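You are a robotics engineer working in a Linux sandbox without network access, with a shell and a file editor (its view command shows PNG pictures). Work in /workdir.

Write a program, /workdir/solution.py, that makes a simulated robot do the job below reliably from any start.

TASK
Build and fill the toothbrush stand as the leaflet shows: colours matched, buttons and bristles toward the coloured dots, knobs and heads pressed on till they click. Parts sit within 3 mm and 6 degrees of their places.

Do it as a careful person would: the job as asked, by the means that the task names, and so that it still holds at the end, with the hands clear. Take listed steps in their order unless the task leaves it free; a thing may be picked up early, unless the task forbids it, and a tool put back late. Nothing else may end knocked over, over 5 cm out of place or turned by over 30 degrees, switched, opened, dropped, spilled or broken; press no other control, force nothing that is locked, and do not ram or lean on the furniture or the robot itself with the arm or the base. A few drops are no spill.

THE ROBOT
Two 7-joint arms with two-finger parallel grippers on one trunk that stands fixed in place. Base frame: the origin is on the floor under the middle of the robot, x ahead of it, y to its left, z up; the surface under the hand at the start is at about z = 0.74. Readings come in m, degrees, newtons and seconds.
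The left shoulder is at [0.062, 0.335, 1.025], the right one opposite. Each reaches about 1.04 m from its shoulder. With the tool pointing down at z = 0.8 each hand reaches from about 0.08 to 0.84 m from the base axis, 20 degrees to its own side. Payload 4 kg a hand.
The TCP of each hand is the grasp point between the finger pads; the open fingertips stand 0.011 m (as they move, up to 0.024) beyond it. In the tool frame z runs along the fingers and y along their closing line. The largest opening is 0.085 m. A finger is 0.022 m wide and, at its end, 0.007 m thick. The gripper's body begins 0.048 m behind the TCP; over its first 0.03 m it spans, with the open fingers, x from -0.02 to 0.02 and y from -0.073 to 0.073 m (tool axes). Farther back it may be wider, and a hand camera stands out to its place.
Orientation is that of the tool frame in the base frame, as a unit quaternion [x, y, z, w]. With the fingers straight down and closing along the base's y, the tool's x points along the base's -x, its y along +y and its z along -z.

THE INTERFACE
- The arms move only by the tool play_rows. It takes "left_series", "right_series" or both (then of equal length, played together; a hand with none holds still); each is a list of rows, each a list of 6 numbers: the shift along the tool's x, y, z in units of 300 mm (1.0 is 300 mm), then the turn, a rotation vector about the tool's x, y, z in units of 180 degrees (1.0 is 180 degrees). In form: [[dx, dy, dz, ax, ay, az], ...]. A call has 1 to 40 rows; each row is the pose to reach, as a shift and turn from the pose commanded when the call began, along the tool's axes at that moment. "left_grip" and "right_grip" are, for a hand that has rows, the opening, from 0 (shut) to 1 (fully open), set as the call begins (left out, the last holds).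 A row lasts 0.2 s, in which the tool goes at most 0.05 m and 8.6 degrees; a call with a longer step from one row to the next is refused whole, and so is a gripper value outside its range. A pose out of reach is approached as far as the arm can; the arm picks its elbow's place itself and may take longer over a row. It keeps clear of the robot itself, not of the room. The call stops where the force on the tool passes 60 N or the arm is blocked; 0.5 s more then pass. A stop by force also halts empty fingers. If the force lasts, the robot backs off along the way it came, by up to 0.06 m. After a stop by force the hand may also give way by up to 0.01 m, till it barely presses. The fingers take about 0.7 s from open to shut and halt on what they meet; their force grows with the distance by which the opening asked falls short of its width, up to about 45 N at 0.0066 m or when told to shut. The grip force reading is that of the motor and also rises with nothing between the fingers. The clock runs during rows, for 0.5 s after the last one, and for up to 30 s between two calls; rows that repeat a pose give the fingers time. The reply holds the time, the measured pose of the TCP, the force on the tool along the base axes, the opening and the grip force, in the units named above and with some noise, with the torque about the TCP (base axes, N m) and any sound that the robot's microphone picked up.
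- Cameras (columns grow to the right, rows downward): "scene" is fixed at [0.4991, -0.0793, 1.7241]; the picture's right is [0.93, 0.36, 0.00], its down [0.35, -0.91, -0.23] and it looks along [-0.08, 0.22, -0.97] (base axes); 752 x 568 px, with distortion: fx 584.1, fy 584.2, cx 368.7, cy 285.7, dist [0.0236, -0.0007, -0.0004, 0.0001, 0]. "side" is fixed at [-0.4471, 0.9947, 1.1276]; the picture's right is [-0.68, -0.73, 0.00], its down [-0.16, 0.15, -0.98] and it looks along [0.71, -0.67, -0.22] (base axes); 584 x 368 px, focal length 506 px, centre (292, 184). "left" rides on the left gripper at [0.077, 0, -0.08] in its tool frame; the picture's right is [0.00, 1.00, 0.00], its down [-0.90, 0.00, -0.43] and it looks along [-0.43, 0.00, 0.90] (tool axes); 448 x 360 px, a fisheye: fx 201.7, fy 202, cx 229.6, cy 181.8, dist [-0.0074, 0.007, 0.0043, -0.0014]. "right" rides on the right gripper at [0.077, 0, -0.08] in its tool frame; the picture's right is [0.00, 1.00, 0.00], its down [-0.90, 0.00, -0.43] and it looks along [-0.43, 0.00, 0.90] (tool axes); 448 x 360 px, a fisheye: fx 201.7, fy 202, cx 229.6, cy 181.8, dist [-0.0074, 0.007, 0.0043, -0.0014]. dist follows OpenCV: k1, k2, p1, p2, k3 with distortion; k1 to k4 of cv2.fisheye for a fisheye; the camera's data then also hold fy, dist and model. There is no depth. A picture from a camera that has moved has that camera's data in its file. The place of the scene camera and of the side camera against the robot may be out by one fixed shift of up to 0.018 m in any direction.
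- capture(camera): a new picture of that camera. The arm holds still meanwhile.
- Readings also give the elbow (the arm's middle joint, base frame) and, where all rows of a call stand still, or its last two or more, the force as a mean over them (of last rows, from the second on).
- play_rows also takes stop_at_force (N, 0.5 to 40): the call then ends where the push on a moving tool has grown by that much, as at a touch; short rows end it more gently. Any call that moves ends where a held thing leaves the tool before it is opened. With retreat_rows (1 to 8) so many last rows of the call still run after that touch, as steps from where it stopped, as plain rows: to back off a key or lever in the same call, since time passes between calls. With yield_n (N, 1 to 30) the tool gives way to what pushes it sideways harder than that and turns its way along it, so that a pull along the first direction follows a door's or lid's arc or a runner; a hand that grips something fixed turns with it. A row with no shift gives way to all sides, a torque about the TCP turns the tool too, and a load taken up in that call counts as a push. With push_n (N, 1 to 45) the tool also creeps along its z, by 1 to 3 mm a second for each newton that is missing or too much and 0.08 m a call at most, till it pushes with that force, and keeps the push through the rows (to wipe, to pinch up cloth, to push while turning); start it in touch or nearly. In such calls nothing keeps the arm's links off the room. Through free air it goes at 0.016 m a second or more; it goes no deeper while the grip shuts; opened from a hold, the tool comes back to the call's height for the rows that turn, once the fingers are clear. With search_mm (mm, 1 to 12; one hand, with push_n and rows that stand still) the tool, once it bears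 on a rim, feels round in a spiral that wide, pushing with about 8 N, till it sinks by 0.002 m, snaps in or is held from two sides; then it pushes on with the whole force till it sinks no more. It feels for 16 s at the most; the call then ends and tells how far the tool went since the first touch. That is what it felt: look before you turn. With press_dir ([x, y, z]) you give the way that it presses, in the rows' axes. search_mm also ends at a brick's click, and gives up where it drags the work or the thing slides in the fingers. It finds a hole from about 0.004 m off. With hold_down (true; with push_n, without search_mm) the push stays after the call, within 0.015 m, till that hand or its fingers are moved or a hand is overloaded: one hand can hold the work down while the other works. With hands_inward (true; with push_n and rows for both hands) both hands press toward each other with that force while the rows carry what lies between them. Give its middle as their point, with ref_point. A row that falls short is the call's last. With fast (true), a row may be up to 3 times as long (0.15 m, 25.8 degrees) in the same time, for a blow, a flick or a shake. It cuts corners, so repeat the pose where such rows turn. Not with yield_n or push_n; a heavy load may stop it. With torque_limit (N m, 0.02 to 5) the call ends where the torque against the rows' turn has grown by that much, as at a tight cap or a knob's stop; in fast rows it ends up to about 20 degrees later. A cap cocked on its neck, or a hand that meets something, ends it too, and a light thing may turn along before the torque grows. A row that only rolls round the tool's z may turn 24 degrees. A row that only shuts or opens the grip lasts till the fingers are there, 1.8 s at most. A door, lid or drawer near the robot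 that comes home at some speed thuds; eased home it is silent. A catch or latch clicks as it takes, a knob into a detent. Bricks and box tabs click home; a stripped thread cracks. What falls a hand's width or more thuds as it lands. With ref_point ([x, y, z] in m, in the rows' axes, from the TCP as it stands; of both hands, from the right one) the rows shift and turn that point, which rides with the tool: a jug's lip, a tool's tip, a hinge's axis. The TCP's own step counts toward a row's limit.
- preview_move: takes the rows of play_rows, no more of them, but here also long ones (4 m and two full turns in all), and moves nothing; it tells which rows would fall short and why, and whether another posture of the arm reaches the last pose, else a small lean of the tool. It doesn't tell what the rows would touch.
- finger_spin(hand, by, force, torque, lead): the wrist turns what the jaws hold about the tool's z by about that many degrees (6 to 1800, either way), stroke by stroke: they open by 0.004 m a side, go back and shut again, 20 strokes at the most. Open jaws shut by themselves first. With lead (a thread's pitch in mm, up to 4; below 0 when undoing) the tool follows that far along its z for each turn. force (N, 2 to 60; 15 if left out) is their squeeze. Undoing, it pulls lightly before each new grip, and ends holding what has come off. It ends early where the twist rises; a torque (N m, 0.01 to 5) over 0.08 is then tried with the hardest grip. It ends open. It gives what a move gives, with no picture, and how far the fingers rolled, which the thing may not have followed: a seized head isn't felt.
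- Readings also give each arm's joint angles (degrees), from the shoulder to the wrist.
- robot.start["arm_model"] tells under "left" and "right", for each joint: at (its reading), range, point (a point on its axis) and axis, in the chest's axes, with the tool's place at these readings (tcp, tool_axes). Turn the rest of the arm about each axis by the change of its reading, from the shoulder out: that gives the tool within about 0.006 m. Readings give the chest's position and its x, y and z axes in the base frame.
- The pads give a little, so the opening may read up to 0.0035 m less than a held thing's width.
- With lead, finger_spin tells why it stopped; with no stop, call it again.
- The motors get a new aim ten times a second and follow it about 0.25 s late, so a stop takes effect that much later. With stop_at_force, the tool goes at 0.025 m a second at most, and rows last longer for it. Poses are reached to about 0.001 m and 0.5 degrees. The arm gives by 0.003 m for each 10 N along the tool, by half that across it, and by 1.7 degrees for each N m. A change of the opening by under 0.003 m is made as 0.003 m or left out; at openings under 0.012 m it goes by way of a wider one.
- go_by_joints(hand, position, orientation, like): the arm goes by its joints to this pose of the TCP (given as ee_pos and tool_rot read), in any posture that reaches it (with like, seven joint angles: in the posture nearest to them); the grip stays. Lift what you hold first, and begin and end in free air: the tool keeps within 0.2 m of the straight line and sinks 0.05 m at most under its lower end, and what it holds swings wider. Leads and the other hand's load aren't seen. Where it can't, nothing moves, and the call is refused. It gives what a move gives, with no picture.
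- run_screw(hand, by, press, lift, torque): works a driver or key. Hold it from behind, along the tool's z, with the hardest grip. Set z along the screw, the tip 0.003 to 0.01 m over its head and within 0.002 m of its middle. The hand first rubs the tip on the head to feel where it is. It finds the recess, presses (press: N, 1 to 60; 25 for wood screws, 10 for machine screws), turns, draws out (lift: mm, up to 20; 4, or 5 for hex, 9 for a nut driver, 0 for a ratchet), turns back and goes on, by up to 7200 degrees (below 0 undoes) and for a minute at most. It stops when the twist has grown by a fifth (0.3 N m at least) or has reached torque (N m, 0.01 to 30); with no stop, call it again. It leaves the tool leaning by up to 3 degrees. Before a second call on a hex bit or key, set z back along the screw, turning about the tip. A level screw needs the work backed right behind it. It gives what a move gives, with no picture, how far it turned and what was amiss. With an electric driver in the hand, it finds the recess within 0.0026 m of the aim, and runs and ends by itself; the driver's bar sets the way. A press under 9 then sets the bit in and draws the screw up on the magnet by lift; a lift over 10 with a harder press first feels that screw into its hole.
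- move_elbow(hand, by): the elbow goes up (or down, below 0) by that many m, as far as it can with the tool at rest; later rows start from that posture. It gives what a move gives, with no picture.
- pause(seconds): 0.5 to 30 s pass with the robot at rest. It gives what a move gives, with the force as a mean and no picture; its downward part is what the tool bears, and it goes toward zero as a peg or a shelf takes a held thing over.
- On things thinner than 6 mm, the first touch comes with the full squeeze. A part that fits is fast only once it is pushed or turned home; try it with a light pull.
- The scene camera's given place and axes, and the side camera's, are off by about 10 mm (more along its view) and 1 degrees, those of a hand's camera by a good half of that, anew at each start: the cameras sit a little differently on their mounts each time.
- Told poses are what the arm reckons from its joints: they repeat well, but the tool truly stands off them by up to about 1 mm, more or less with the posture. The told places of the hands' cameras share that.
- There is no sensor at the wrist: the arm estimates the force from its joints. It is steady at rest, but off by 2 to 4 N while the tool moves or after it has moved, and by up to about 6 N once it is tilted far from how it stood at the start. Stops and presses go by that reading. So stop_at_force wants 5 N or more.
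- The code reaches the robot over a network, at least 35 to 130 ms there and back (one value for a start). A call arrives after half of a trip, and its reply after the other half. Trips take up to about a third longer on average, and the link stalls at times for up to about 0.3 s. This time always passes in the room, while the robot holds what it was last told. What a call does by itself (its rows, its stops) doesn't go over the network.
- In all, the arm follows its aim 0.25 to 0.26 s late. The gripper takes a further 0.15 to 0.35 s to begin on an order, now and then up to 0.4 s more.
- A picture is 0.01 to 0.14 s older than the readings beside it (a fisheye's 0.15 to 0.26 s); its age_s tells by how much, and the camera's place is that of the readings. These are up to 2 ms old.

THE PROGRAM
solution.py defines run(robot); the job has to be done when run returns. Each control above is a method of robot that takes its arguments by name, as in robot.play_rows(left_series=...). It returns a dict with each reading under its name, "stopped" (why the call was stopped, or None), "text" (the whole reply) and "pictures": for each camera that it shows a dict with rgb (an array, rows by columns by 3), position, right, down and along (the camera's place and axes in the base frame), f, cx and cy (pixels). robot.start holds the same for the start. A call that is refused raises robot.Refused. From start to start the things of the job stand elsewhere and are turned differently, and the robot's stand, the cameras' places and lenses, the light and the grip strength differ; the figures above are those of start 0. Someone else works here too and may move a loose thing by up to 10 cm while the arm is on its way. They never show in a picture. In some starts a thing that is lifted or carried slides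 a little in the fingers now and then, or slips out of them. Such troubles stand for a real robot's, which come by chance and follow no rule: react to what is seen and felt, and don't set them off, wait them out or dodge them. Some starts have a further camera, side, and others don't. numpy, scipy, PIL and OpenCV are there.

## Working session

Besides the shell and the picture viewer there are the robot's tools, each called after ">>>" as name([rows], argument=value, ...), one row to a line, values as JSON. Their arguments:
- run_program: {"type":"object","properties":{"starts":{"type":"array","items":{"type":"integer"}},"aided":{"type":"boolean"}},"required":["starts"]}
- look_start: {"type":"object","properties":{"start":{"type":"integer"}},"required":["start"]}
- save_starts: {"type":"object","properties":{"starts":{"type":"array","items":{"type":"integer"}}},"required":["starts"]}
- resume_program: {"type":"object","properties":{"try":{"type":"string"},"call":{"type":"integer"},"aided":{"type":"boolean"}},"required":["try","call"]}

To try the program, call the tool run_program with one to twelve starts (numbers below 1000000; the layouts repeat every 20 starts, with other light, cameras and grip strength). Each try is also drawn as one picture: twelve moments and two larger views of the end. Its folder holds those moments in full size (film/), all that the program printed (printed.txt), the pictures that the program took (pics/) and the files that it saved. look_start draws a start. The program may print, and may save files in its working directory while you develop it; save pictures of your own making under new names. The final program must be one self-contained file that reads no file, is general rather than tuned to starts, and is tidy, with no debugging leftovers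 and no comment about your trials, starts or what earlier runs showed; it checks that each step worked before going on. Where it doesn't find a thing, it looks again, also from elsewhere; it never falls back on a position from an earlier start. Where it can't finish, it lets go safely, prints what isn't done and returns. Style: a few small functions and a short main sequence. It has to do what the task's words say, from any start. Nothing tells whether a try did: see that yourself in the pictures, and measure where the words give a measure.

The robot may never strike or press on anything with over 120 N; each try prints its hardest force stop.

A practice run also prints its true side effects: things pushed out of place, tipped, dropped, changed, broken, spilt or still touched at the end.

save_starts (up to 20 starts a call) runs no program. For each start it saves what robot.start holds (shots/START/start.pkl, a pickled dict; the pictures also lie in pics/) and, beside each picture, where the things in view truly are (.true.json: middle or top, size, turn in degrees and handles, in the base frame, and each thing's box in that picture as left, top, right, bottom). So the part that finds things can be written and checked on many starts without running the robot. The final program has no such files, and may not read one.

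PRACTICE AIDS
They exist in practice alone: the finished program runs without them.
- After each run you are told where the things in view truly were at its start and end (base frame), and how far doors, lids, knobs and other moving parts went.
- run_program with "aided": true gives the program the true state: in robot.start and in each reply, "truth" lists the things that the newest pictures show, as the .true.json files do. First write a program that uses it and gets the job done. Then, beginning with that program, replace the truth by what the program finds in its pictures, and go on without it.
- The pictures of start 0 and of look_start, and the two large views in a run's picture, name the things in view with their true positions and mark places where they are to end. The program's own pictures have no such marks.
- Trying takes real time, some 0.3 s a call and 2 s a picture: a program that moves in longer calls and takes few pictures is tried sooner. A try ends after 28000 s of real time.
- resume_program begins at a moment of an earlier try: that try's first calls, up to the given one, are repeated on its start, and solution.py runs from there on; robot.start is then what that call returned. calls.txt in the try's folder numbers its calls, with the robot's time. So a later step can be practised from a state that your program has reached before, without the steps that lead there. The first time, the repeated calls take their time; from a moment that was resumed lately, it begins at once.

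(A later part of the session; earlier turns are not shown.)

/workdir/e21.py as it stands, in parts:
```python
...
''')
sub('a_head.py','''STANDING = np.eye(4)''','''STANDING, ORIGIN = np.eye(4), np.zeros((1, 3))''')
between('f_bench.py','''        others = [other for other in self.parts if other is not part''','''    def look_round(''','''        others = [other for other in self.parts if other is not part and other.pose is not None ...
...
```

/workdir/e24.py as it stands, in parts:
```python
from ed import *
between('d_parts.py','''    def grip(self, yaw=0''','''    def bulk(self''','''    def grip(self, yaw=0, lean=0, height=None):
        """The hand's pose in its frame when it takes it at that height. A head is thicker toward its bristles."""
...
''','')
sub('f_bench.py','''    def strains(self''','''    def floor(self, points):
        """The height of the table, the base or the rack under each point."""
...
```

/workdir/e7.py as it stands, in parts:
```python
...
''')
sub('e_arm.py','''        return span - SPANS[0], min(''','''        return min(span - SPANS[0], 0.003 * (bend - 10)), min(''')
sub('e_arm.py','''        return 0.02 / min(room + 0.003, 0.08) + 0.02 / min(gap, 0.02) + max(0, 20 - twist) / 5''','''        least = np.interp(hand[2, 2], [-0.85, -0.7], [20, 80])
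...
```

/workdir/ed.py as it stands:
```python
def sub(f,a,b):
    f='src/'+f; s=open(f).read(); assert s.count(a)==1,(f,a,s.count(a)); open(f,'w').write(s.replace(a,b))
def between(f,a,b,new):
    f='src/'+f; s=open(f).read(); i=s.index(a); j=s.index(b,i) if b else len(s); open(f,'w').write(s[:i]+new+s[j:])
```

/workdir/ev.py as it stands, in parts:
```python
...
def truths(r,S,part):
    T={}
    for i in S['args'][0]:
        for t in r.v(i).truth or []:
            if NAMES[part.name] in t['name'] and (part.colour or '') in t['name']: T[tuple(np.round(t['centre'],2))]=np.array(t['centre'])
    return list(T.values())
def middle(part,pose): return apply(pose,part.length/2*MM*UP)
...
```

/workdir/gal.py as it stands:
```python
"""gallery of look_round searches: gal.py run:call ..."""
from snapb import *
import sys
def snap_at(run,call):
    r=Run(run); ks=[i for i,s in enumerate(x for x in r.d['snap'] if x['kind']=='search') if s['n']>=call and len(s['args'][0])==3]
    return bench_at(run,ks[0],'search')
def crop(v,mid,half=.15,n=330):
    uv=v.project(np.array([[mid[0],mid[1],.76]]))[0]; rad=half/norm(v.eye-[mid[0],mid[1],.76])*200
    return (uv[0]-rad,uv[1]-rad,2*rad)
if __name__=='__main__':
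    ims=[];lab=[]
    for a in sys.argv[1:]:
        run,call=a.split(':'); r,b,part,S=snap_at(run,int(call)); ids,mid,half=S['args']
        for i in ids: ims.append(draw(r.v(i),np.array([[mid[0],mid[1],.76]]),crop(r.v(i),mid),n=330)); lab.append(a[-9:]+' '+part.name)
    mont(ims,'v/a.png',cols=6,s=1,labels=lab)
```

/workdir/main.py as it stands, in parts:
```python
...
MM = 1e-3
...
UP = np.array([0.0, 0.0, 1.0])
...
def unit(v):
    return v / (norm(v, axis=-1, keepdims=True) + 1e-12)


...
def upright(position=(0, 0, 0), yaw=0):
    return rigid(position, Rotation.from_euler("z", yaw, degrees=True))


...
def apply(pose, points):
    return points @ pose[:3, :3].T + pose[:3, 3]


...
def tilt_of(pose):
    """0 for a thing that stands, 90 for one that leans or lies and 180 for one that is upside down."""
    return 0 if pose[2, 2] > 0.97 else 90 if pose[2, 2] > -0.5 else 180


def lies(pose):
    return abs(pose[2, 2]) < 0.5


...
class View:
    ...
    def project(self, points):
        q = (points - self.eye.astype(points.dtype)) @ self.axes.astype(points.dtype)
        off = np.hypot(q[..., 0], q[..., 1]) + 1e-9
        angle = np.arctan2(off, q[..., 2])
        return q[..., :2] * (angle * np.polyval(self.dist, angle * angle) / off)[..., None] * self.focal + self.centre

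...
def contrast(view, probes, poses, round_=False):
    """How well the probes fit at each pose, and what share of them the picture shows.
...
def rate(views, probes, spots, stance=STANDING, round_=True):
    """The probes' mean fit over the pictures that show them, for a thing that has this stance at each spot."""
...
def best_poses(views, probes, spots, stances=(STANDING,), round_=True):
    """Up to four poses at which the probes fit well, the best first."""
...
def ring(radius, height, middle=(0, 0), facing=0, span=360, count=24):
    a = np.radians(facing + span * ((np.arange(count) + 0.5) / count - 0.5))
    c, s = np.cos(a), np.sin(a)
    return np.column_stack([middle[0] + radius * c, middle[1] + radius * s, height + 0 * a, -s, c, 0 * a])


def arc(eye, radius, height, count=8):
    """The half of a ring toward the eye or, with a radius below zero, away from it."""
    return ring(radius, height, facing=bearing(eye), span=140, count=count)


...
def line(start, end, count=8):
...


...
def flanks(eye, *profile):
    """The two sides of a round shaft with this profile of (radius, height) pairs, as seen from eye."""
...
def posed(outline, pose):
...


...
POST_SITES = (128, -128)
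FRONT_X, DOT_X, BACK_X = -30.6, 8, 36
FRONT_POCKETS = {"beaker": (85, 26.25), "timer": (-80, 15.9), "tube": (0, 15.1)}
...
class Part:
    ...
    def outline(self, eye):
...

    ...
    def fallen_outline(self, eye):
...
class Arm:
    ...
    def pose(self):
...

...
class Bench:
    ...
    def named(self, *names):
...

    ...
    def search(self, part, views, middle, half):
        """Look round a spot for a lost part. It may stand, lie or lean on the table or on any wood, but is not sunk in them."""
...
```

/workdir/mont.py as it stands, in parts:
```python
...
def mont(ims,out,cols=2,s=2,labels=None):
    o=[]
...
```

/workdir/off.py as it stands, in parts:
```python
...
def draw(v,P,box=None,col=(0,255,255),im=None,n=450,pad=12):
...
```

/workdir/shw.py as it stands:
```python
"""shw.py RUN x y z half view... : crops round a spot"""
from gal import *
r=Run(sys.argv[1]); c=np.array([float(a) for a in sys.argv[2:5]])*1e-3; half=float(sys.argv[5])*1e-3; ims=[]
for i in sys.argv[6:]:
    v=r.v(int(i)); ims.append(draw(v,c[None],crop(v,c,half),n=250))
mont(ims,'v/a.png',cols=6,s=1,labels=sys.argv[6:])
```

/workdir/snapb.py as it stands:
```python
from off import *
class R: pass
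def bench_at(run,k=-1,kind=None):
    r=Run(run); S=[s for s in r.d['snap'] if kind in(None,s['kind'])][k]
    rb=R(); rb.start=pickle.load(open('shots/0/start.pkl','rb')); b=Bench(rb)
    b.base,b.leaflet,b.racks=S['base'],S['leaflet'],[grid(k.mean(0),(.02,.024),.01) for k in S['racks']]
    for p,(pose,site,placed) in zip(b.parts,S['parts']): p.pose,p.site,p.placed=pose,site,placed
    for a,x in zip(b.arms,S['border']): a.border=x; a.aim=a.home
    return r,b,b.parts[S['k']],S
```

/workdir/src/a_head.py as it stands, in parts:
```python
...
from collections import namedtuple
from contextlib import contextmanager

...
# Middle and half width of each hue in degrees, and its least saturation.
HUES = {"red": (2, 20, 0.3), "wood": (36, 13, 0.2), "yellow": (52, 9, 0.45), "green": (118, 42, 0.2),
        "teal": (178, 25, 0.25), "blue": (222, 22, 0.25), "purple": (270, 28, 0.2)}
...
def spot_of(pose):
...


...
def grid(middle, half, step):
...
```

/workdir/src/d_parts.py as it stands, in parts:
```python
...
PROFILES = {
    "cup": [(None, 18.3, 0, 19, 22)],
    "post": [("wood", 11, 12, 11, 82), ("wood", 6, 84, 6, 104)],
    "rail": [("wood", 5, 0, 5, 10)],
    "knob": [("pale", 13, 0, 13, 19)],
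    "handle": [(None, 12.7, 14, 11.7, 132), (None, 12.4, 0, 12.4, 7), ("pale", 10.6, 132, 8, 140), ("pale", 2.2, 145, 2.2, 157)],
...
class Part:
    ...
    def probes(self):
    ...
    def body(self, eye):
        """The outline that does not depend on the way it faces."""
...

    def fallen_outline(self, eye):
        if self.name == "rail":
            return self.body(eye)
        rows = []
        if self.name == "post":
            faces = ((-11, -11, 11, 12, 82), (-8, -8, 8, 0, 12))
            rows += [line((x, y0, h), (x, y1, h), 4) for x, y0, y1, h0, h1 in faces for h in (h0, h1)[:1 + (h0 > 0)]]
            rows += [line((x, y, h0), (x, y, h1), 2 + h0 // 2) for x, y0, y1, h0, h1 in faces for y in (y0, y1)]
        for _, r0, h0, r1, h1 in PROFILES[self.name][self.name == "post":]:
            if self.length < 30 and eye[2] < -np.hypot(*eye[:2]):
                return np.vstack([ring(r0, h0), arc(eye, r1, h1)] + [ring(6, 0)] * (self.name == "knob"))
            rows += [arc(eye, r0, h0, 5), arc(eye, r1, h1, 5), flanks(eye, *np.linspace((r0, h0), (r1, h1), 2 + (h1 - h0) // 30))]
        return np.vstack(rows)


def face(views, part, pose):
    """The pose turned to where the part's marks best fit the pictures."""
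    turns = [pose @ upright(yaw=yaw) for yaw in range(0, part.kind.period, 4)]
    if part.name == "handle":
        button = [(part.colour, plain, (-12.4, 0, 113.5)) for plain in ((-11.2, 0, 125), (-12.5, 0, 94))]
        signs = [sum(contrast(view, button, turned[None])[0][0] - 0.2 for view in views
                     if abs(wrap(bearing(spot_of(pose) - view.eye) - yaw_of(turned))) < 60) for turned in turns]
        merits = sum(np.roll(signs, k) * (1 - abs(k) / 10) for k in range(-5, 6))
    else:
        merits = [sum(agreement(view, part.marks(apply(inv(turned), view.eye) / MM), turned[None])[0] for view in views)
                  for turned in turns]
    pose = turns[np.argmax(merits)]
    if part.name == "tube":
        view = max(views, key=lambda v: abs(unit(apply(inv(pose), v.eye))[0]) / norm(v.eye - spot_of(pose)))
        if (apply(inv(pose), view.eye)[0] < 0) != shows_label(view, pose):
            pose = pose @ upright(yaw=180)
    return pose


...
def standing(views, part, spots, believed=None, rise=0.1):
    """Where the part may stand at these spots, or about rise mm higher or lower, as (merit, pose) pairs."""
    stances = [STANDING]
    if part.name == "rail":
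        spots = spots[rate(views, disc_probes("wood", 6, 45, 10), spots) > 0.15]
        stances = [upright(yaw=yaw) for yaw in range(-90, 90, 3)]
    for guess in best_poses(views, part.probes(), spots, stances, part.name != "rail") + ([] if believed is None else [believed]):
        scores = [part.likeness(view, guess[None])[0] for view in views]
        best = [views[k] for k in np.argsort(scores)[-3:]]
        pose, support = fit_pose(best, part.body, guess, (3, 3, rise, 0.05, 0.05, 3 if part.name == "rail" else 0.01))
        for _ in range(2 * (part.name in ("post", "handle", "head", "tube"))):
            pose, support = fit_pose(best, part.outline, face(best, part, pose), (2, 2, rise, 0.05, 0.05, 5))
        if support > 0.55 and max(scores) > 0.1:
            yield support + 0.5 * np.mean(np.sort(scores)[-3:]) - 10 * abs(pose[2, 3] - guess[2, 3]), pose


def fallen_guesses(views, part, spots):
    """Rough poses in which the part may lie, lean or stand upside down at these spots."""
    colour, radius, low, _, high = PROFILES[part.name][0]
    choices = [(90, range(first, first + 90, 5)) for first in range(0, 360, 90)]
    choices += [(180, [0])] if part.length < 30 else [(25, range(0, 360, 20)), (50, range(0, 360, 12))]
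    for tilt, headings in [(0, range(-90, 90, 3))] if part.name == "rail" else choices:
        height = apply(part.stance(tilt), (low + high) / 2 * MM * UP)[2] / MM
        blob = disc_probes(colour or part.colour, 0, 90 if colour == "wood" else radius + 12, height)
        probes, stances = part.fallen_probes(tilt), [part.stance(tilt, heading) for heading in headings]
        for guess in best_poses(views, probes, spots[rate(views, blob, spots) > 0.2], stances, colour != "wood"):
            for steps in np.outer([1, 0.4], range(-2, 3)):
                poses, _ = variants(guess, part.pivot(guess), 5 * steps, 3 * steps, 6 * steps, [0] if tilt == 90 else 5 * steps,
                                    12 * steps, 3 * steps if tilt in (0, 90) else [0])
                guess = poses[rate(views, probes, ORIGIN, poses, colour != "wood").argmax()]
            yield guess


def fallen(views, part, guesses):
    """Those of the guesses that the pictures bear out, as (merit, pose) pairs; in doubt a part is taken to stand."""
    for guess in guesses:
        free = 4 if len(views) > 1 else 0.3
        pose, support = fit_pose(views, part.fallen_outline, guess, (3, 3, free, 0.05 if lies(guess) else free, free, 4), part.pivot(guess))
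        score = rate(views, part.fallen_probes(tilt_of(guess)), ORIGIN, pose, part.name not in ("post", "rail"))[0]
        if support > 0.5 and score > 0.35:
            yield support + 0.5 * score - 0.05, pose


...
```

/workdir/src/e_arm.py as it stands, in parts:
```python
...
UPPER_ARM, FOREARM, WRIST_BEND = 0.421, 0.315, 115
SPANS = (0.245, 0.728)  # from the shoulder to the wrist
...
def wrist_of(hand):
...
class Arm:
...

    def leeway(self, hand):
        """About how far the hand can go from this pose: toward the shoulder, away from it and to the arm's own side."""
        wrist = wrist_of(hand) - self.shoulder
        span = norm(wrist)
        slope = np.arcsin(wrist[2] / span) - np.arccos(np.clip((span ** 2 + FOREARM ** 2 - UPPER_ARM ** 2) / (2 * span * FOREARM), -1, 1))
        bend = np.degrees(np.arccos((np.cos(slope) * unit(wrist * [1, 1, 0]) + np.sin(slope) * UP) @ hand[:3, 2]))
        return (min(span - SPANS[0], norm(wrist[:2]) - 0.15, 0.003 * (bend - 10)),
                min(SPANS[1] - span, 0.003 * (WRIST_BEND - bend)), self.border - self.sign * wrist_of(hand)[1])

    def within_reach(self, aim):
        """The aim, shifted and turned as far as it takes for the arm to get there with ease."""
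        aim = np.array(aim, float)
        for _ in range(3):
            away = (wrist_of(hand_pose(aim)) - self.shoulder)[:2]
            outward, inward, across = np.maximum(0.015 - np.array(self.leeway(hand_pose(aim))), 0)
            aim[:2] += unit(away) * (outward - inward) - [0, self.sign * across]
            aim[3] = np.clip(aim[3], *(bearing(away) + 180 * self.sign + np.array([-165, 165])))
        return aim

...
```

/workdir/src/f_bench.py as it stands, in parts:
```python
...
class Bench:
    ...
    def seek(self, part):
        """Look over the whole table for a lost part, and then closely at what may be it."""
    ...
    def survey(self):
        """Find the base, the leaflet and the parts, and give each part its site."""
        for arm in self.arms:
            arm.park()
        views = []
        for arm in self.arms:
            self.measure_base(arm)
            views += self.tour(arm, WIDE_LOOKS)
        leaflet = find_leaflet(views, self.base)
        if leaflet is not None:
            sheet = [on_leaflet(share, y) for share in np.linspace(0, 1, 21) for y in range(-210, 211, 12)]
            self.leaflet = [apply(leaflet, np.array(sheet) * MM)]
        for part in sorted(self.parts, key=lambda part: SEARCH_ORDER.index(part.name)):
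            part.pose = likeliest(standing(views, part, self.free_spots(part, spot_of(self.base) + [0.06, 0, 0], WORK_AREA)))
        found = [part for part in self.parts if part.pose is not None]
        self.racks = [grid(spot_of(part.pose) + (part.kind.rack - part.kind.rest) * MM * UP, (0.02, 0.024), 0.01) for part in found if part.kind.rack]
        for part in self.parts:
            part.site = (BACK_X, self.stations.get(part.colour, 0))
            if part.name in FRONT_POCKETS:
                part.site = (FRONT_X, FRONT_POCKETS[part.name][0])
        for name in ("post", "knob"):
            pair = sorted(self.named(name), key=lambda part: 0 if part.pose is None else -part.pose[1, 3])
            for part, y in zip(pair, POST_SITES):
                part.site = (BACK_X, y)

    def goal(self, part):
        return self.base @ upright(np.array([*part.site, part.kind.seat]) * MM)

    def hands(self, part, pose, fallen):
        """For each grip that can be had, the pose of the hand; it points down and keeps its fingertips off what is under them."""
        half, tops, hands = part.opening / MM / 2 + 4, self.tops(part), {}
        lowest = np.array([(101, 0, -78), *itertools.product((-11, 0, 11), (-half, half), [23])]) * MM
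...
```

View /workdir/runs/039_start94/film.png

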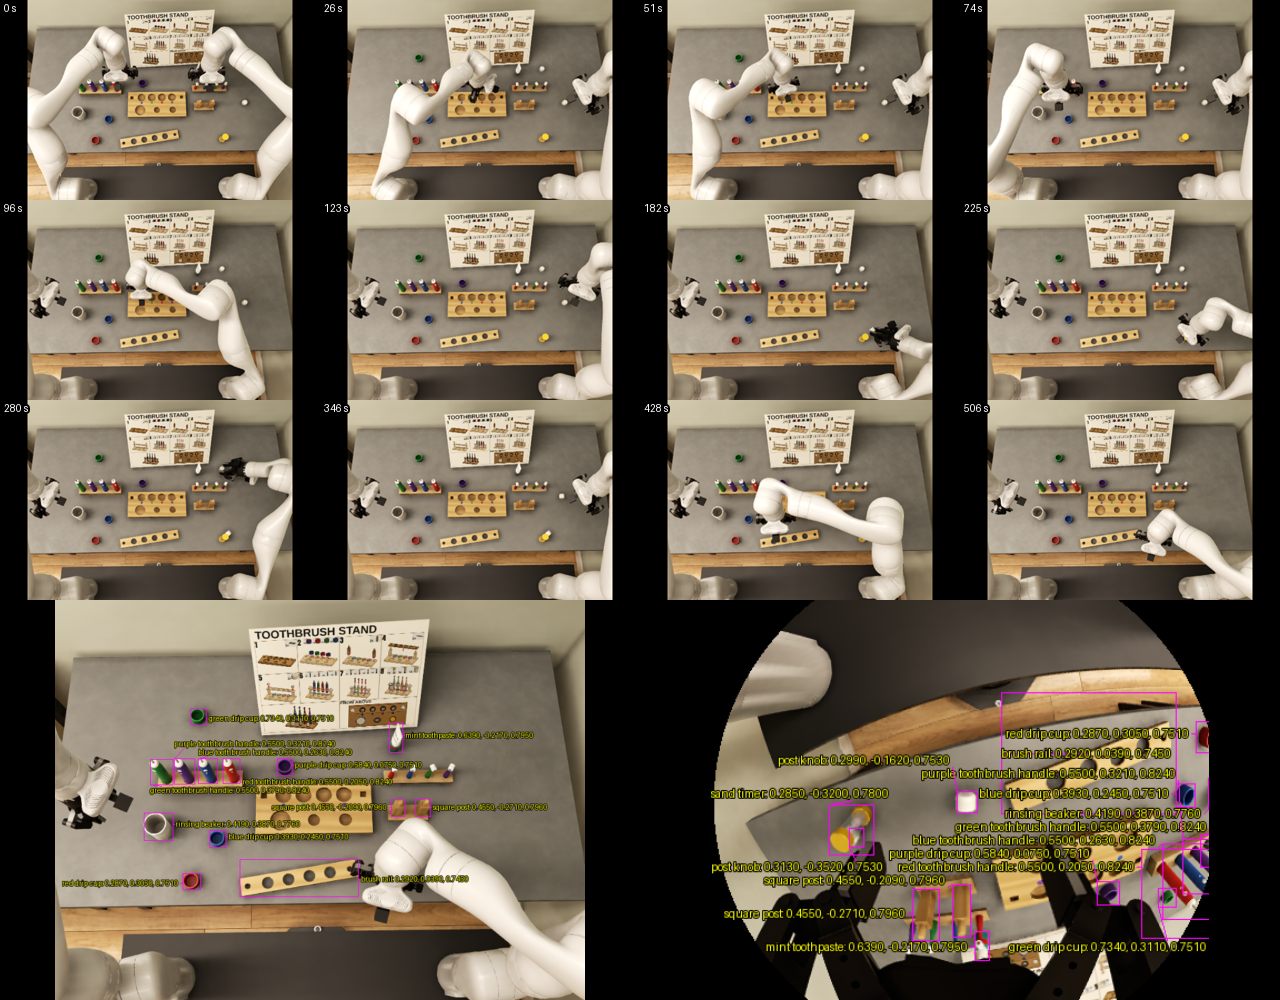

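```bash
cd /workdir; python - <<'EOF'
from ed import *
sub('d_parts.py','''                return np.vstack([ring(r0, h0), arc(eye, r1, h1)] + [ring(6, 0)] * (self.name == "knob"))
            rows += [arc(eye, r0, h0, 5), arc(eye, r1, h1, 5), flanks(eye, *np.linspace((r0, h0), (r1, h1), 2 + (h1 - h0) // 30))]
        return np.vstack(rows)''','''                rows += [ring(r0, h0), arc(eye, r1, h1)]
            else:
                rows += [arc(eye, r0, h0, 5), arc(eye, r1, h1, 5), flanks(eye, *np.linspace((r0, h0), (r1, h1), 2 + (h1 - h0) // 30))]
        return np.vstack(rows + [ring(6, 0, count=16)] * int(self.name == "knob" and unit(eye)[2] < -0.25))''')
sub('d_parts.py','''        if support > 0.55 and max(scores) > 0.1:
            yield support + 0.5 * np.mean(np.sort(scores)[-3:]) - 10 * abs(pose[2, 3] - guess[2, 3]), pose''','''        if support > 0.55 and max(scores) > 0.1:
            yield support + 0.5 * np.mean(np.sort(scores)[-3:]) - (abs(pose[2, 3] - guess[2, 3]) / 0.01) ** 2, pose''')
EOF
python build.py; OMP_NUM_THREADS=1 python t70.py knob
```

```text
80 1 true [622 -25 754]  | 1.35 144/0 z753  1.02 0/0 z755  0.90 56/0 z756  0.89 84/-94 z755
80 3 true [ 561 -441  750]  | 1.36 177/0 z751  1.06 0/0 z756  0.94 84/36 z756  0.91 70/-137 z754
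80 5 true [ 559 -319  750]  | 1.35 178/0 z751  1.09 0/0 z750  0.94 122/0 z759  0.91 78/-142 z756
80 7 true [ 560 -443  750]  | 1.34 177/0 z751  1.01 0/0 z757  0.93 85/15 z757  0.89 81/-165 z756
80 9 true [ 561 -322  750]  | 1.33 178/0 z751  1.05 0/0 z748  0.93 81/-33 z756  0.90 92/12 z756
80 11 true [ 565 -434  750]  | 1.34 177/0 z750  1.06 0/0 z756  0.93 74/41 z758  0.93 121/0 z759
80 13 true [ 560 -320  750]  | 1.36 177/0 z751  1.03 0/0 z757  0.97 77/52 z756  0.92 93/-70 z757
80 15 true [ 559 -440  750]  | 1.35 177/0 z751  0.95 0/0 z757  0.93 77/-175 z756  0.92 127/0 z759
80 17 true [ 560 -321  750]  | 1.34 178/0 z751  1.08 0/0 z750  0.93 75/-161 z755  0.93 80/-39 z756
80 19 true [ 559 -438  750]  | 1.32 178/0 z750  1.00 0/0 z756  0.94 99/8 z756  0.93 77/-171 z756
81 1 true [ 523 -293  754]  | 1.16 0/0 z754  0.86 72/-61 z752  0.83 91/51 z752  0.80 78/-119 z758
81 3 true [ 369 -223  750]  | 1.39 0/0 z752  0.90 110/4 z752  0.89 66/179 z754  0.87 60/-36 z752
91 3 true [ 410 -205  753]  | 1.08 103/13 z752  1.06 0/0 z754  1.05 82/-167 z752  0.93 56/0 z757
94 1 true [ 313 -352  753] 89/-143 | 1.13 0/0 z755  1.03 84/35 z753  0.96 92/-142 z753  0.77 63/-50 z756
94 3 true [ 503 -438  753] 90/176 | 1.14 93/-4 z753  1.12 82/174 z754  1.06 0/0 z756
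94 5 true [358  79 753] 90/-154 | 1.16 87/25 z753  1.11 90/-154 z753  1.06 0/0 z755  0.84 89/133 z752
94 7 true [ 299 -162  753] 89/165 | 1.17 0/0 z755  1.12 90/168 z753  1.12 70/-12 z754
95 1 true [ 144 -209   10] 89/49 | 
96 1 true [ 413 -422  753] 89/-63 | 1.22 0/0 z754  1.12 75/115 z754  1.09 100/-67 z753  0.86 48/0 z757
96 3 true [287 244 753] 89/-54 | 1.22 0/0 z754  1.10 91/-55 z753  1.09 89/124 z753  0.84 70/41 z750
96 5 true [418 401 753] 90/129 | 1.15 0/0 z755  1.07 86/130 z753  1.06 90/-49 z753  0.83 95/49 z752
96 7 true [379 219 750] 0/0 | 1.36 0/0 z750  0.90 82/-55 z747  0.86 96/121 z748  0.82 104/86 z748
96 9 true [562  60 750] 0/0 | 1.42 0/0 z752  0.81 74/161 z752  0.75 100/93 z750  0.75 65/-55 z753
```

```bash
cd /workdir; sed -n 1,60p off.py | grep -n "def " ; cat > t71.py <<'EOF'
from snapb import *
import ev,sys
ims=[];lab=[]
for run,k in [('039_start94',1),('039_start94',7),('039_start96',3),('039_start96',5),('039_start96',7)]:
    r,b,part,S=bench_at(run,k,'search'); ids,mid,half=S['args']; T=sorted(ev.truths(r,S,part),key=lambda t:norm(t[:2]-mid[:2]))[0]
    p=upright(T-ev.middle(part,S['true']))@S['true']
    for i in ids:
        v=r.v(i); uv=v.project(T[None])[0]; rad=.025/norm(v.eye-T)*200
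        o=posed(part.fallen_outline(apply(inv(p),v.eye)/MM) if lies(p) else part.outline(apply(inv(p),v.eye)/MM),p)[0]
        ims.append(draw(v,o,(uv[0]-rad,uv[1]-rad,2*rad),n=220)); lab.append('%.2f'%unit(apply(inv(p),v.eye))[2])
mont(ims,'v/a.png',cols=6,s=1,labels=lab)
EOF
python t71.py
```

```text
7:def mk(shot,mount=np.zeros(6),gains=None):
10:def load(run): return pickle.load(open(f'runs/{run}/shots.pkl','rb'))
11:def truebase(s): return np.array([t for t in things(s%20) if t['name']=='red toothbrush handle'][0]['centre'][:2])-[.5,.355]+[.418,.15]
12:def draw(v,P,box=None,col=(0,255,255),im=None,n=450,pad=12):
19:def drawpart(v,part,pose,**k): return draw(v,posed(part.outline(apply(inv(pose),v.eye)/MM),pose)[0],**k)
21:    def __init__(s,name):
23:    def v(s,i):
27:    def raw(s,i): return np.clip(s.v(i).rgb[...,::-1],0,255).astype(np.uint8)
28:    def fit(s,i,nm=''):
30:def partof(nm):
```

View /workdir/v/a.png

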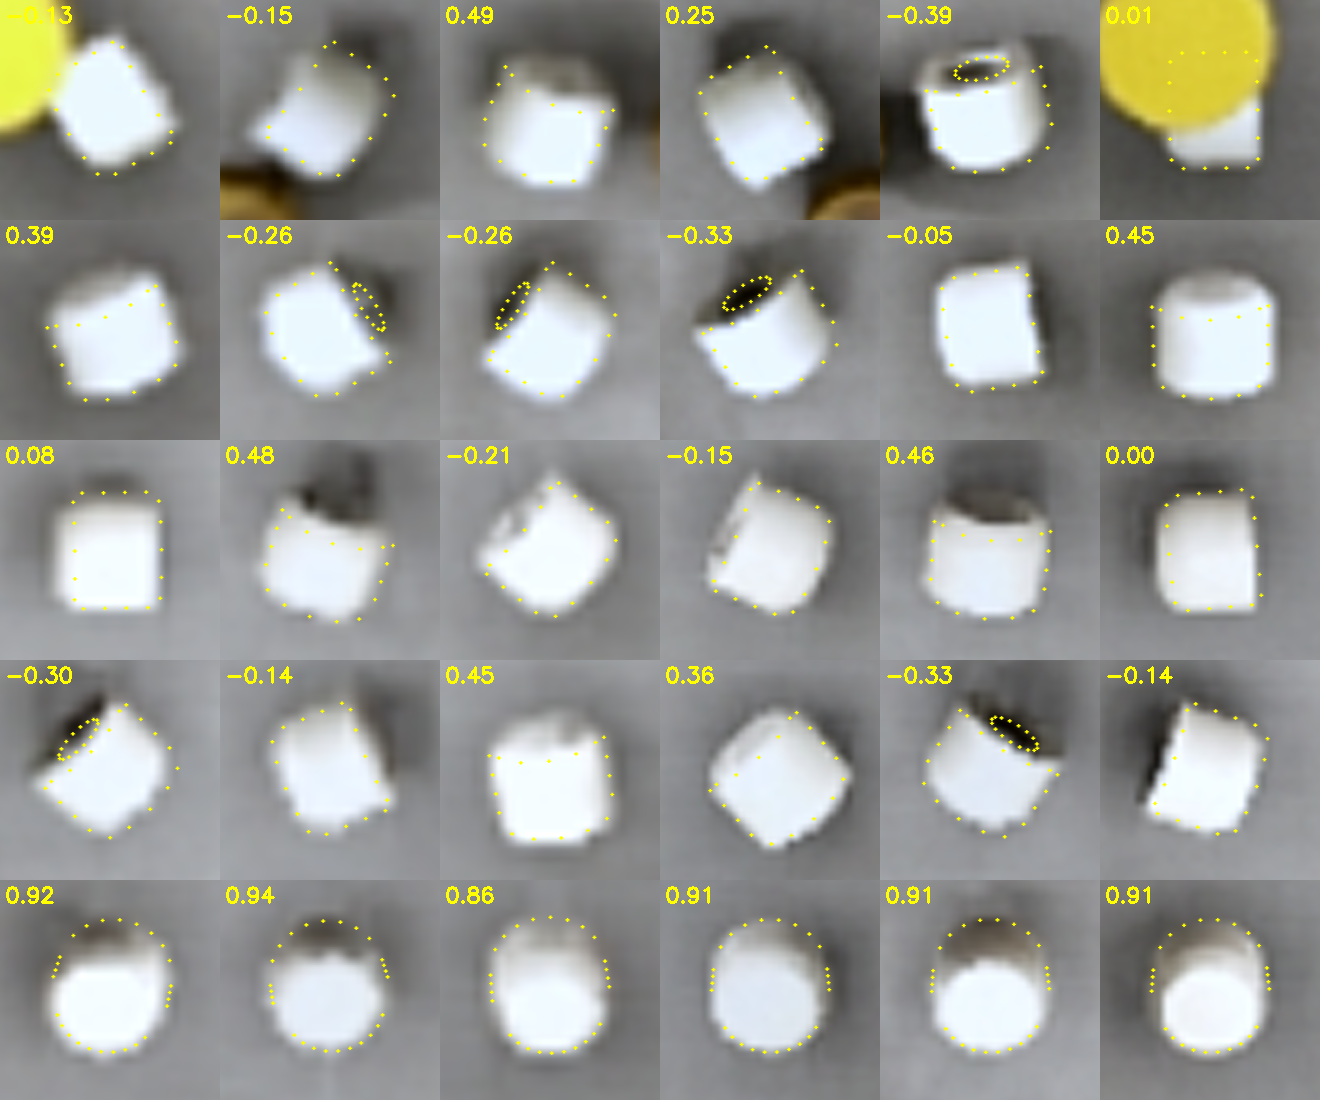

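```bash
cd /workdir; python - <<'EOF'
from ed import *
between('d_parts.py','    def fallen_outline','def face(','''    def fallen_outline(self, eye):
        if self.name == "rail":
            return self.body(eye)
        rows = []
        if self.name == "post":
            faces = ((-11, -11, 11, 12, 82), (-8, -8, 8, 0, 12))
            rows += [line((x, y0, h), (x, y1, h), 4) for x, y0, y1, h0, h1 in faces for h in (h0, h1)[:1 + (h0 > 0)]]
            rows += [line((x, y, h0), (x, y, h1), 2 + h0 // 2) for x, y0, y1, h0, h1 in faces for y in (y0, y1)]
        for _, r0, h0, r1, h1 in PROFILES[self.name][self.name == "post":]:
            if self.length < 30 and eye[2] < -np.hypot(*eye[:2]):
                return np.vstack([ring(r0, h0), arc(eye, r1, h1)] + [ring(6, 0)] * (self.name == "knob"))
            profile = [(13, 0), (13, 16), (10.5, 20.5)] if self.name == "knob" else np.linspace((r0, h0), (r1, h1), 2 + (h1 - h0) // 30)
            rows += [arc(eye, *profile[0], 5), arc(eye, *profile[-1], 5), flanks(eye, *profile)]
        return np.vstack(rows)


''')
sub('d_parts.py','''        if support > 0.55 and max(scores) > 0.1:
            yield support + 0.5 * np.mean(np.sort(scores)[-3:]) - (abs(pose[2, 3] - guess[2, 3]) / 0.01) ** 2, pose''','''        if support > 0.55 and max(scores) > 0.1:
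            yield support + 0.5 * np.mean(np.sort(scores)[-3:]) - min((pose[2, 3] - guess[2, 3]) ** 2 / 0.008 ** 2, 0.25), pose''')
EOF
python build.py; OMP_NUM_THREADS=1 python t70.py knob
```

```text
80 1 true [622 -25 754]  | 1.35 143/0 z753  0.95 0/0 z755  0.92 58/0 z755  0.91 84/-85 z755
80 3 true [ 561 -441  750]  | 1.36 177/0 z751  1.06 0/0 z756  1.04 107/117 z758  0.99 97/-139 z757
80 5 true [ 559 -319  750]  | 1.36 178/0 z750  1.09 0/0 z750  0.98 89/-62 z754  0.97 120/0 z760
80 7 true [ 560 -443  750]  | 1.34 176/0 z750  1.05 0/0 z757  1.00 98/36 z754  0.99 122/0 z761
80 9 true [ 561 -322  750]  | 1.34 178/0 z750  1.01 72/-158 z755  1.01 0/0 z748  0.97 98/13 z756
80 11 true [ 565 -434  750]  | 1.35 177/0 z750  1.04 0/0 z756  1.02 102/-140 z758  1.00 116/125 z759
80 13 true [ 560 -320  750]  | 1.35 177/0 z751  1.07 0/0 z757  0.99 95/46 z755  0.99 111/117 z758
80 15 true [ 559 -440  750]  | 1.36 176/0 z751  1.02 0/0 z757  1.01 121/0 z761  1.01 93/35 z755
80 17 true [ 560 -321  750]  | 1.34 177/0 z750  1.07 0/0 z750  1.02 87/-163 z755  0.96 117/115 z760
80 19 true [ 559 -438  750]  | 1.31 178/0 z750  1.03 121/0 z760  1.03 0/0 z757  0.97 92/-42 z760
81 1 true [ 523 -293  754]  | 1.13 0/0 z754  0.95 89/50 z753  0.84 63/-172 z755  0.84 120/0 z755
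81 3 true [ 369 -223  750]  | 1.39 0/0 z752  0.99 79/-174 z749  0.87 145/0 z751  0.85 110/-3 z755
91 3 true [ 410 -205  753]  | 1.23 94/12 z752  1.16 78/-166 z753  0.99 0/0 z754  0.93 68/97 z753
94 1 true [ 313 -352  753] 89/-143 | 1.13 91/-142 z753  1.08 75/39 z753  1.05 0/0 z755  0.83 100/131 z755
94 3 true [ 503 -438  753] 90/176 | 1.21 86/175 z753  1.20 83/-4 z753  1.05 0/0 z756
94 5 true [358  79 753] 90/-154 | 1.23 89/-154 z753  1.15 78/26 z753  0.99 0/0 z755  0.89 88/138 z754
94 7 true [ 299 -162  753] 89/165 | 1.33 91/165 z753  1.21 74/-11 z753  1.09 0/0 z755
95 1 true [ 144 -209   10] 89/49 | 
96 1 true [ 413 -422  753] 89/-63 | 1.22 96/-62 z754  1.20 0/0 z754  1.15 77/113 z753  0.91 55/0 z753
96 3 true [287 244 753] 89/-54 | 1.25 93/-56 z753  1.20 80/125 z753  1.20 0/0 z754  0.92 100/41 z755
96 5 true [418 401 753] 90/129 | 1.21 89/131 z753  1.10 0/0 z755  1.10 79/-46 z753  0.95 96/-136 z753
96 7 true [379 219 750] 0/0 | 1.34 0/0 z750  1.04 92/126 z748  0.99 79/-53 z748  0.96 77/-102 z747
96 9 true [562  60 750] 0/0 | 1.42 0/0 z752  1.00 87/159 z750  0.87 95/-36 z751  0.86 98/94 z750
```

```bash
cd /workdir; python - <<'EOF'
from ed import *
sub('d_parts.py','min((pose[2, 3] - guess[2, 3]) ** 2 / 0.008 ** 2, 0.25), pose','10 * abs(pose[2, 3] - guess[2, 3]), pose')
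sub('d_parts.py','''as (merit, pose) pairs; in doubt a part is taken to stand."""''','''as (merit, pose) pairs. In doubt a knob lies and the others stand."""''')
sub('d_parts.py','yield support + 0.5 * score - 0.05, pose','yield support + 0.5 * score + (0.1 if part.name == "knob" else -0.05), pose')
sub('d_parts.py','''        for guess in best_poses(views, probes, spots[rate(views, blob, spots) > 0.2], stances, colour != "wood"):''',
'''        rests = np.vstack([spots, spots + 0.018 * UP]) if 0 < tilt < 90 else spots
        for guess in best_poses(views, probes, rests[rate(views, blob, rests) > 0.2], stances, colour != "wood"):''')
EOF
python build.py; OMP_NUM_THREADS=1 python t70.py knob | cut -c1-100;  OMP_NUM_THREADS=1 python t70.py cup; cat > t72.py <<'EOF'
"""survey again offline: t72.py RUN name"""
from snapb import *
import sys
r,b,part,S=bench_at(sys.argv[1],0); part=b.named(sys.argv[2])[0]; part.pose=None
ids=[i for i in range(24) if r.d['views'][i][3][2,3]>1.07][:]; print(ids)
views=[r.v(i) for i in ids]; T=np.array([float(a) for a in sys.argv[3:6]])*1e-3
for i,v in zip(ids,views): print(i,(v.hand[:3,3]*1e3).round(),contrast(v,part.probes(),upright(T)[None],True), v.project(T[None]).round())
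print(rate(views,part.probes(),T[None]))
EOF
python t72.py 039_start94 timer 286 -320 740
```

```text
80 1 true [622 -25 754]  | 1.50 143/0 z753  1.16 0/0 z755  1.07 58/0 z755  1.06 84/-85 z755
80 3 true [ 561 -441  750]  | 1.51 177/0 z751  1.26 0/0 z756  1.19 107/117 z758  1.14 97/-139 z757
80 5 true [ 559 -319  750]  | 1.51 178/0 z750  1.13 89/-62 z754  1.12 0/0 z756  1.12 120/0 z760
80 7 true [ 560 -443  750]  | 1.49 176/0 z750  1.25 0/0 z757  1.15 98/36 z754  1.14 122/0 z761
80 9 true [ 561 -322  750]  | 1.49 178/0 z750  1.16 72/-158 z755  1.12 98/13 z756  1.11 92/-39 z762
80 11 true [ 565 -434  750]  | 1.50 177/0 z750  1.24 0/0 z756  1.17 102/-140 z758  1.15 116/125 z759
80 13 true [ 560 -320  750]  | 1.50 177/0 z751  1.27 0/0 z757  1.14 95/46 z755  1.14 111/117 z758
80 15 true [ 559 -440  750]  | 1.51 176/0 z751  1.22 0/0 z757  1.16 121/0 z761  1.16 93/35 z755
80 17 true [ 560 -321  750]  | 1.49 177/0 z750  1.17 87/-163 z755  1.11 117/115 z760  1.11 86/38 z75
80 19 true [ 559 -438  750]  | 1.46 178/0 z750  1.22 0/0 z757  1.18 121/0 z760  1.12 92/-42 z760
81 1 true [ 523 -293  754]  | 1.21 0/0 z754  1.10 89/50 z753  0.99 63/-172 z755  0.99 120/0 z755
81 3 true [ 369 -223  750]  | 1.39 0/0 z752  1.14 79/-174 z749  1.02 145/0 z751  1.00 110/-3 z755
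91 3 true [ 410 -205  753]  | 1.38 94/12 z752  1.31 78/-166 z753  1.14 0/0 z754  1.08 68/97 z753
94 1 true [ 313 -352  753] 89/-143 | 1.28 91/-142 z753  1.24 0/0 z755  1.23 75/39 z753  0.98 100/131
94 3 true [ 503 -438  753] 90/176 | 1.36 86/175 z753  1.35 83/-4 z753  1.25 0/0 z756
94 5 true [358  79 753] 90/-154 | 1.38 89/-154 z753  1.30 78/26 z753  1.15 0/0 z755  1.04 88/138 z75
94 7 true [ 299 -162  753] 89/165 | 1.48 91/165 z753  1.36 74/-11 z753  1.27 0/0 z755
95 1 true [ 144 -209   10] 89/49 | 
96 1 true [ 413 -422  753] 89/-63 | 1.37 96/-62 z754  1.30 77/113 z753  1.26 0/0 z755  1.06 55/0 z75
96 3 true [287 244 753] 89/-54 | 1.40 93/-56 z753  1.35 80/125 z753  1.23 0/0 z754  1.07 100/41 z755
96 5 true [418 401 753] 90/129 | 1.36 89/131 z753  1.25 79/-46 z753  1.20 0/0 z755  1.10 96/-136 z75
96 7 true [379 219 750] 0/0 | 1.37 0/0 z750  1.19 92/126 z748  1.14 79/-53 z748  1.11 77/-102 z747
96 9 true [562  60 750] 0/0 | 1.42 0/0 z752  1.15 87/159 z750  1.02 95/-36 z751  1.01 98/94 z750
82 1 true [388  51 774]  | 0.96 171/0 z767  0.91 95/-158 z771  0.84 55/0 z773  0.83 126/0 z773
82 3 true [388  51 774]  | 1.26 71/26 z773  1.24 108/-153 z773  0.92 173/0 z767  0.85 119/6 z775
82 5 true [560 118 759]  | 1.33 90/49 z758  1.32 90/-129 z758  0.86 101/74 z760  0.83 85/-13 z760
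82 7 true [321 439 751]  | 1.32 0/0 z750  1.21 175/0 z747  0.94 95/110 z749  0.91 106/30 z749
83 1 true [439 158 771]  | 1.33 0/0 z771  1.15 176/0 z767  1.05 87/-102 z770  1.02 101/80 z770
90 1 true [380 263 751]  | 1.41 0/0 z751  1.22 174/0 z748  1.05 105/-6 z748  1.02 81/178 z747
[0, 8, 16, 17, 18, 19, 20]
0 [ 450.   50. 1080.] (array([0.21], dtype=float32), array([0.27])) [[72. 63.]]
8 [ 450.   50. 1080.] (array([0.24], dtype=float32), array([0.27])) [[71. 63.]]
16 [ 567.  101. 1080.] (array([0.], dtype=float32), array([0.])) [[48. 14.]]
17 [ 417.  200. 1080.] (array([0.23], dtype=float32), array([0.27])) [[41. 98.]]
18 [ 417.  380. 1081.] (array([0.], dtype=float32), array([0.])) [[35.  1.]]
19 [ 577.  352. 1080.] (array([0.], dtype=float32), array([0.])) [[ 39. -39.]]
20 [ 449.  -50. 1080.] (array([0.8], dtype=float32), array([1.])) [[105.  52.]]
[0.61]
```

```bash
cd /workdir; sed -i 's/range(24)/range(32)/' t72.py; python t72.py 039_start94 timer 286 -320 740 | tail -7; python shw.py 039_start94 286 -320 780 80 17 20 28 29 30 31; grep -n "calib" runs/039_start94/log.txt | head
```

```text
19 [ 577.  352. 1080.] (array([0.], dtype=float32), array([0.])) [[ 39. -39.]]
20 [ 449.  -50. 1080.] (array([0.8], dtype=float32), array([1.])) [[105.  52.]]
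28 [ 568. -100. 1081.] (array([0.], dtype=float32), array([0.])) [[119. -18.]]
29 [ 417. -199. 1080.] (array([0.29], dtype=float32), array([1.])) [[170.  67.]]
30 [ 417. -379. 1080.] (array([0.09], dtype=float32), array([1.])) [[226.  58.]]
31 [ 577. -350. 1081.] (array([0.], dtype=float32), array([0.])) [[188. -15.]]
[0.39]
45:  58   66 calib [ 1.6  0.5 -0.6] [-0.1  0.2 -0.2] [467.    1.1 759.1][-0.  0.  0.]
78: 101  113 calib [3.1 1.2 2.4] [-0.3 -0.6 -0.4] [467.7   0.9 758.8][-0.1  0.   0. ]
```

View /workdir/v/a.png

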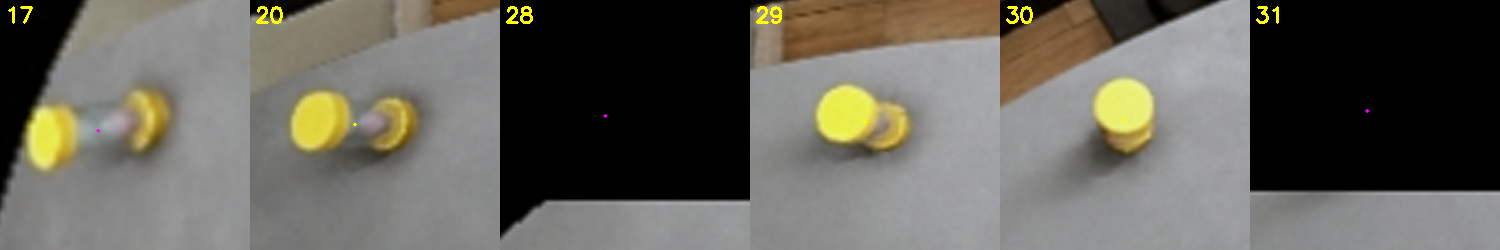

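```bash
cd /workdir; python - <<'EOF'
from ed import *
sub('a_head.py','"yellow": (52, 9, 0.45)','"yellow": (57, 14, 0.45)')
sub('a_head.py','from contextlib import contextmanager','from contextlib import contextmanager, suppress')
between('f_bench.py','        found = [part for part in self.parts if part.pose is not None]','    def goal(','''        for part in self.parts:
            part.site = (BACK_X, self.stations.get(part.colour, 0))
            if part.name in FRONT_POCKETS:
                part.site = (FRONT_X, FRONT_POCKETS[part.name][0])
        for name in ("post", "knob"):
            pair = sorted(self.named(name), key=lambda part: 0 if part.pose is None else -part.pose[1, 3])
            for part, y in zip(pair, POST_SITES):
                part.site = (BACK_X, y)
        for part in (part for part in self.parts if part.pose is None):
            with suppress(Lost):
                self.seek(part)
        self.racks = [grid(spot_of(part.pose) + (part.kind.rack - part.kind.rest) * MM * UP, (0.02, 0.024), 0.01)
                      for part in self.parts if part.kind.rack and part.pose is not None]

''')
between('e_arm.py','    def leeway','    def within_reach','''    def leeway(self, hand):
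        """About how far the hand can go from this pose: toward the shoulder, away from it and to the arm's own side.

        The wrist has to stay bent inward from the forearm's line, or the elbow swings out.
        """
        wrist = wrist_of(hand) - self.shoulder
        span, out = norm(wrist), unit(wrist * [1, 1, 0])
        slope = np.arcsin(wrist[2] / span) - np.arccos(np.clip((span ** 2 + FOREARM ** 2 - UPPER_ARM ** 2) / (2 * span * FOREARM), -1, 1))
        along, inward = np.array([[np.cos(slope), np.sin(slope)], [np.sin(slope), -np.cos(slope)]]) @ [out, UP] @ hand[:3, 2]
        return (min(span - SPANS[0], norm(wrist[:2]) - 0.15, 0.17 * (inward - 0.15)),
                min(SPANS[1] - span, 0.003 * (WRIST_BEND - np.degrees(np.arccos(along)))), self.border - self.sign * wrist_of(hand)[1])

''')
sub('d_parts.py','''        return np.vstack(rows)


def face(''','''        return np.vstack(rows + [ring(15.6, 22, count=12)] * int(self.name == "cup" and unit(eye)[2] > 0.25))


def face(''')
EOF
python build.py; python t72.py 039_start94 timer 286 -320 740 | tail -4; OMP_NUM_THREADS=1 python t70.py cup; cat syn.py
```

```text
29 [ 417. -199. 1080.] (array([0.95], dtype=float32), array([1.])) [[170.  67.]]
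30 [ 417. -379. 1080.] (array([0.79], dtype=float32), array([1.])) [[226.  58.]]
31 [ 577. -350. 1081.] (array([0.], dtype=float32), array([0.])) [[188. -15.]]
[0.64]
82 1 true [388  51 774]  | 0.97 98/-156 z772  0.96 171/0 z767  0.83 126/0 z773  0.79 52/0 z772
82 3 true [388  51 774]  | 1.13 68/26 z774  1.09 106/-153 z773  0.92 173/0 z767  0.85 119/6 z775
82 5 true [560 118 759]  | 1.31 87/-129 z758  1.29 88/49 z758
82 7 true [321 439 751]  | 1.32 0/0 z750  1.21 175/0 z747  0.94 97/-103 z749  0.90 103/32 z749
83 1 true [439 158 771]  | 1.33 0/0 z771  1.15 176/0 z767  0.99 105/81 z770  0.97 86/-101 z770
90 1 true [380 263 751]  | 1.41 0/0 z751  1.22 174/0 z748  1.02 107/-6 z748  0.99 111/-132 z749
from t20 import *
import copy,os
def base0():
    if not os.path.exists('syn.pkl'):
        s,b=bench_for('019_start3'); b.survey()
        pickle.dump((b.base,b.leaflet,b.racks,[(p.pose,p.site) for p in b.parts]),open('syn.pkl','wb'))
    return pickle.load(open('syn.pkl','rb'))
def synth(s):
    B,L,K,P=base0(); r=R(); r.start=pickle.load(open(f'shots/{s}/start.pkl','rb')); b=Bench(r)
    d=np.r_[truebase(s)-truebase(3),0]; b.base=upright(d)@B; b.leaflet=[x+d for x in L]; b.racks=[x+d for x in K]; T=things(s); used=[]
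    for p,(pose,site) in zip(b.parts,P):
        p.pose=upright(d)@pose; p.site=site
        if p.kind.rack: continue
        nm={'tube':'toothpaste'}.get(p.name,p.name); tr=[x for x in T if x['name'].endswith(nm) and (p.colour is None or x['name'].startswith(p.colour)) and x not in used]
        x=max(tr,key=lambda x:x['centre'][1]); used.append(x); p.pose=upright([*x['centre'][:2],TABLE],x['yaw']+90 if p.kind.period>15 else 0)
    for a in b.arms: a.aim=a.home
    return b
def show(b,p,pl):
    a=pl.arm.aim_for(p.pose@pl.grip); e=pl.arm.aim_for(b.goal(p)@upright(yaw=pl.turn)@pl.grip)
    return '%s%s %s%.0f>%.0f/%.0f'%(str(p)[0],p.name[:3],pl.arm.side[0],a[3],e[3],a[4])
if __name__=='__main__':
    rng=np.random.default_rng(0); N=int(sys.argv[1])
    for s in map(int,sys.argv[2:]):
        b=synth(s); out=[]
        for p in b.parts:
            home=p.pose; bad=[]
            for k in range(N*(not p.kind.rack)*(p.name in('rail','beaker','timer','tube'))):
                while 1:
                    a=rng.uniform(0,6.3); p.pose=upright(rng.uniform(.05,.1)*np.array([np.cos(a),np.sin(a),0]))@home
                    if cKDTree(b.tops(p)[:,:2]).query(p.bulk()[:,:2])[0].min()>.012: break
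                if not b.plan(p,p.pose): bad.append('(%.0f,%.0f)'%tuple(p.pose[:2,3]*1e3)+('ok' if b.spare_place(p) is not None else ''))
            p.pose=home
            if bad: out.append(f'{p} moved NOPLAN '+''.join(bad))
            try:
                pl=b.plan(p,p.pose)
                if pl is None: out.append(str(b.spare_place(p) is not None)); raise Trouble
                b.active=pl.arm
                if abs(pl.lean)>8: out.append(show(b,p,pl))
                p.pose=b.goal(p)@upright(yaw=pl.turn)
            except Trouble: out.append(f'{p} NOPLAN'); p.pose=b.goal(p)
        print(s,'base',b.base[:2,3]*1e3,', '.join(out),flush=True)
```

```bash
cd /workdir; cat > t71.py <<'EOF'
from snapb import *
import ev,sys
ims=[];lab=[]
for a in sys.argv[1:]:
    run,k=a.split(':'); r,b,part,S=bench_at(run,int(k),'search'); ids,mid,half=S['args']
    p=b.search(part,[r.v(i) for i in ids],mid,half); T=ev.middle(part,p)
    for i in ids:
        v=r.v(i); uv=v.project(T[None])[0]; rad=part.length*.0006/norm(v.eye-T)*200+.022/norm(v.eye-T)*200
        o=posed(part.fallen_outline(apply(inv(p),v.eye)/MM) if tilt_of(p) else part.outline(apply(inv(p),v.eye)/MM),p)[0]
        ims.append(draw(v,o,(uv[0]-rad,uv[1]-rad,2*rad),n=220)); lab.append('%.2f'%unit(apply(inv(p),v.eye))[2])
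mont(ims,'v/a.png',cols=6,s=1,labels=lab)
EOF
python t71.py 035_start82:3 035_start82:5 038_start90:1;  python syn.py 0 $(seq 0 19) | cut -c1-200
```

```text
0 base [418.01 149.49] ttim l30>15/-16, ttub r-290>0/-16
1 base [468.01 -50.51] rcup l285>255/-24, ghan l317>-20/-24, bbea l315>0/-16
2 base [418.01  49.49] rcup l195>195/-16, ttim r-90>-15/-16, ttub r9>0/-16
3 base [418.01  49.49] bbea l150>15/-16, ttim r-75>-15/-16, ttub r-145>0/-16
4 base [418.01  -0.51] rcup l195>195/-16, ghan l317>-20/-24, bbea l285>15/-24, ttim r-165>-15/-16
5 base [418.01 -50.51] kkno r-180>-210/-16, ghan l307>-30/-16
6 base [418.01  -0.51] ghan l317>-20/-24, ttim r-135>-15/-16
7 base [518.01  99.49] bcup l315>90/-24, ghea r-70>-90/16, bhea l-15>0/-16, ttim l270>0/-16, ttub r-231>0/-16
8 base [418.01  -0.51] rcup l165>165/-16, ghan l317>-20/-24, ttim r-105>-15/-16, ttub l-16>0/-16
9 base [468.01  -0.51] pcup l285>285/-16, False, knob NOPLAN, ghan l317>-20/-24, ttub r-19>0/-16
10 base [468.01  -0.51] ghan l317>-20/-24, ttim r-105>-15/-16, ttub r-309>0/-16
11 base [468.01  -0.51] ghan l317>-20/-24
12 base [468.01  -0.51] gcup l195>270/16, ghan l317>-20/-24, rhea l4>0/-16, ttim l0>0/-16
13 base [418.01  49.49] False, blue cup NOPLAN, pcup l225>255/-16, ttim r-255>-15/-16, ttub r-273>0/-16
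14 base [468.01  -0.51] gcup l315>255/-16, ghan l317>-20/-24, ttim r-165>-15/-16, ttub r-79>0/-16
15 base [518.01 -50.51] gcup l135>75/24, ghan l317>-20/-24, phan l11>20/-24, True, tube NOPLAN
16 base [418.01  -0.51] ghan l317>-20/-24, ttub r-296>0/-16
17 base [518.01 -50.51] ghan l317>-20/-24, phan l11>20/-24, ttim r-300>-15/-16, ttub r-165>0/-16
18 base [418.01 149.49] pcup l195>255/-16, ttim r-105>0/-16, ttub r-97>0/-16
19 base [418.01 149.49] gcup l120>90/-16, ttim l270>15/-16
```

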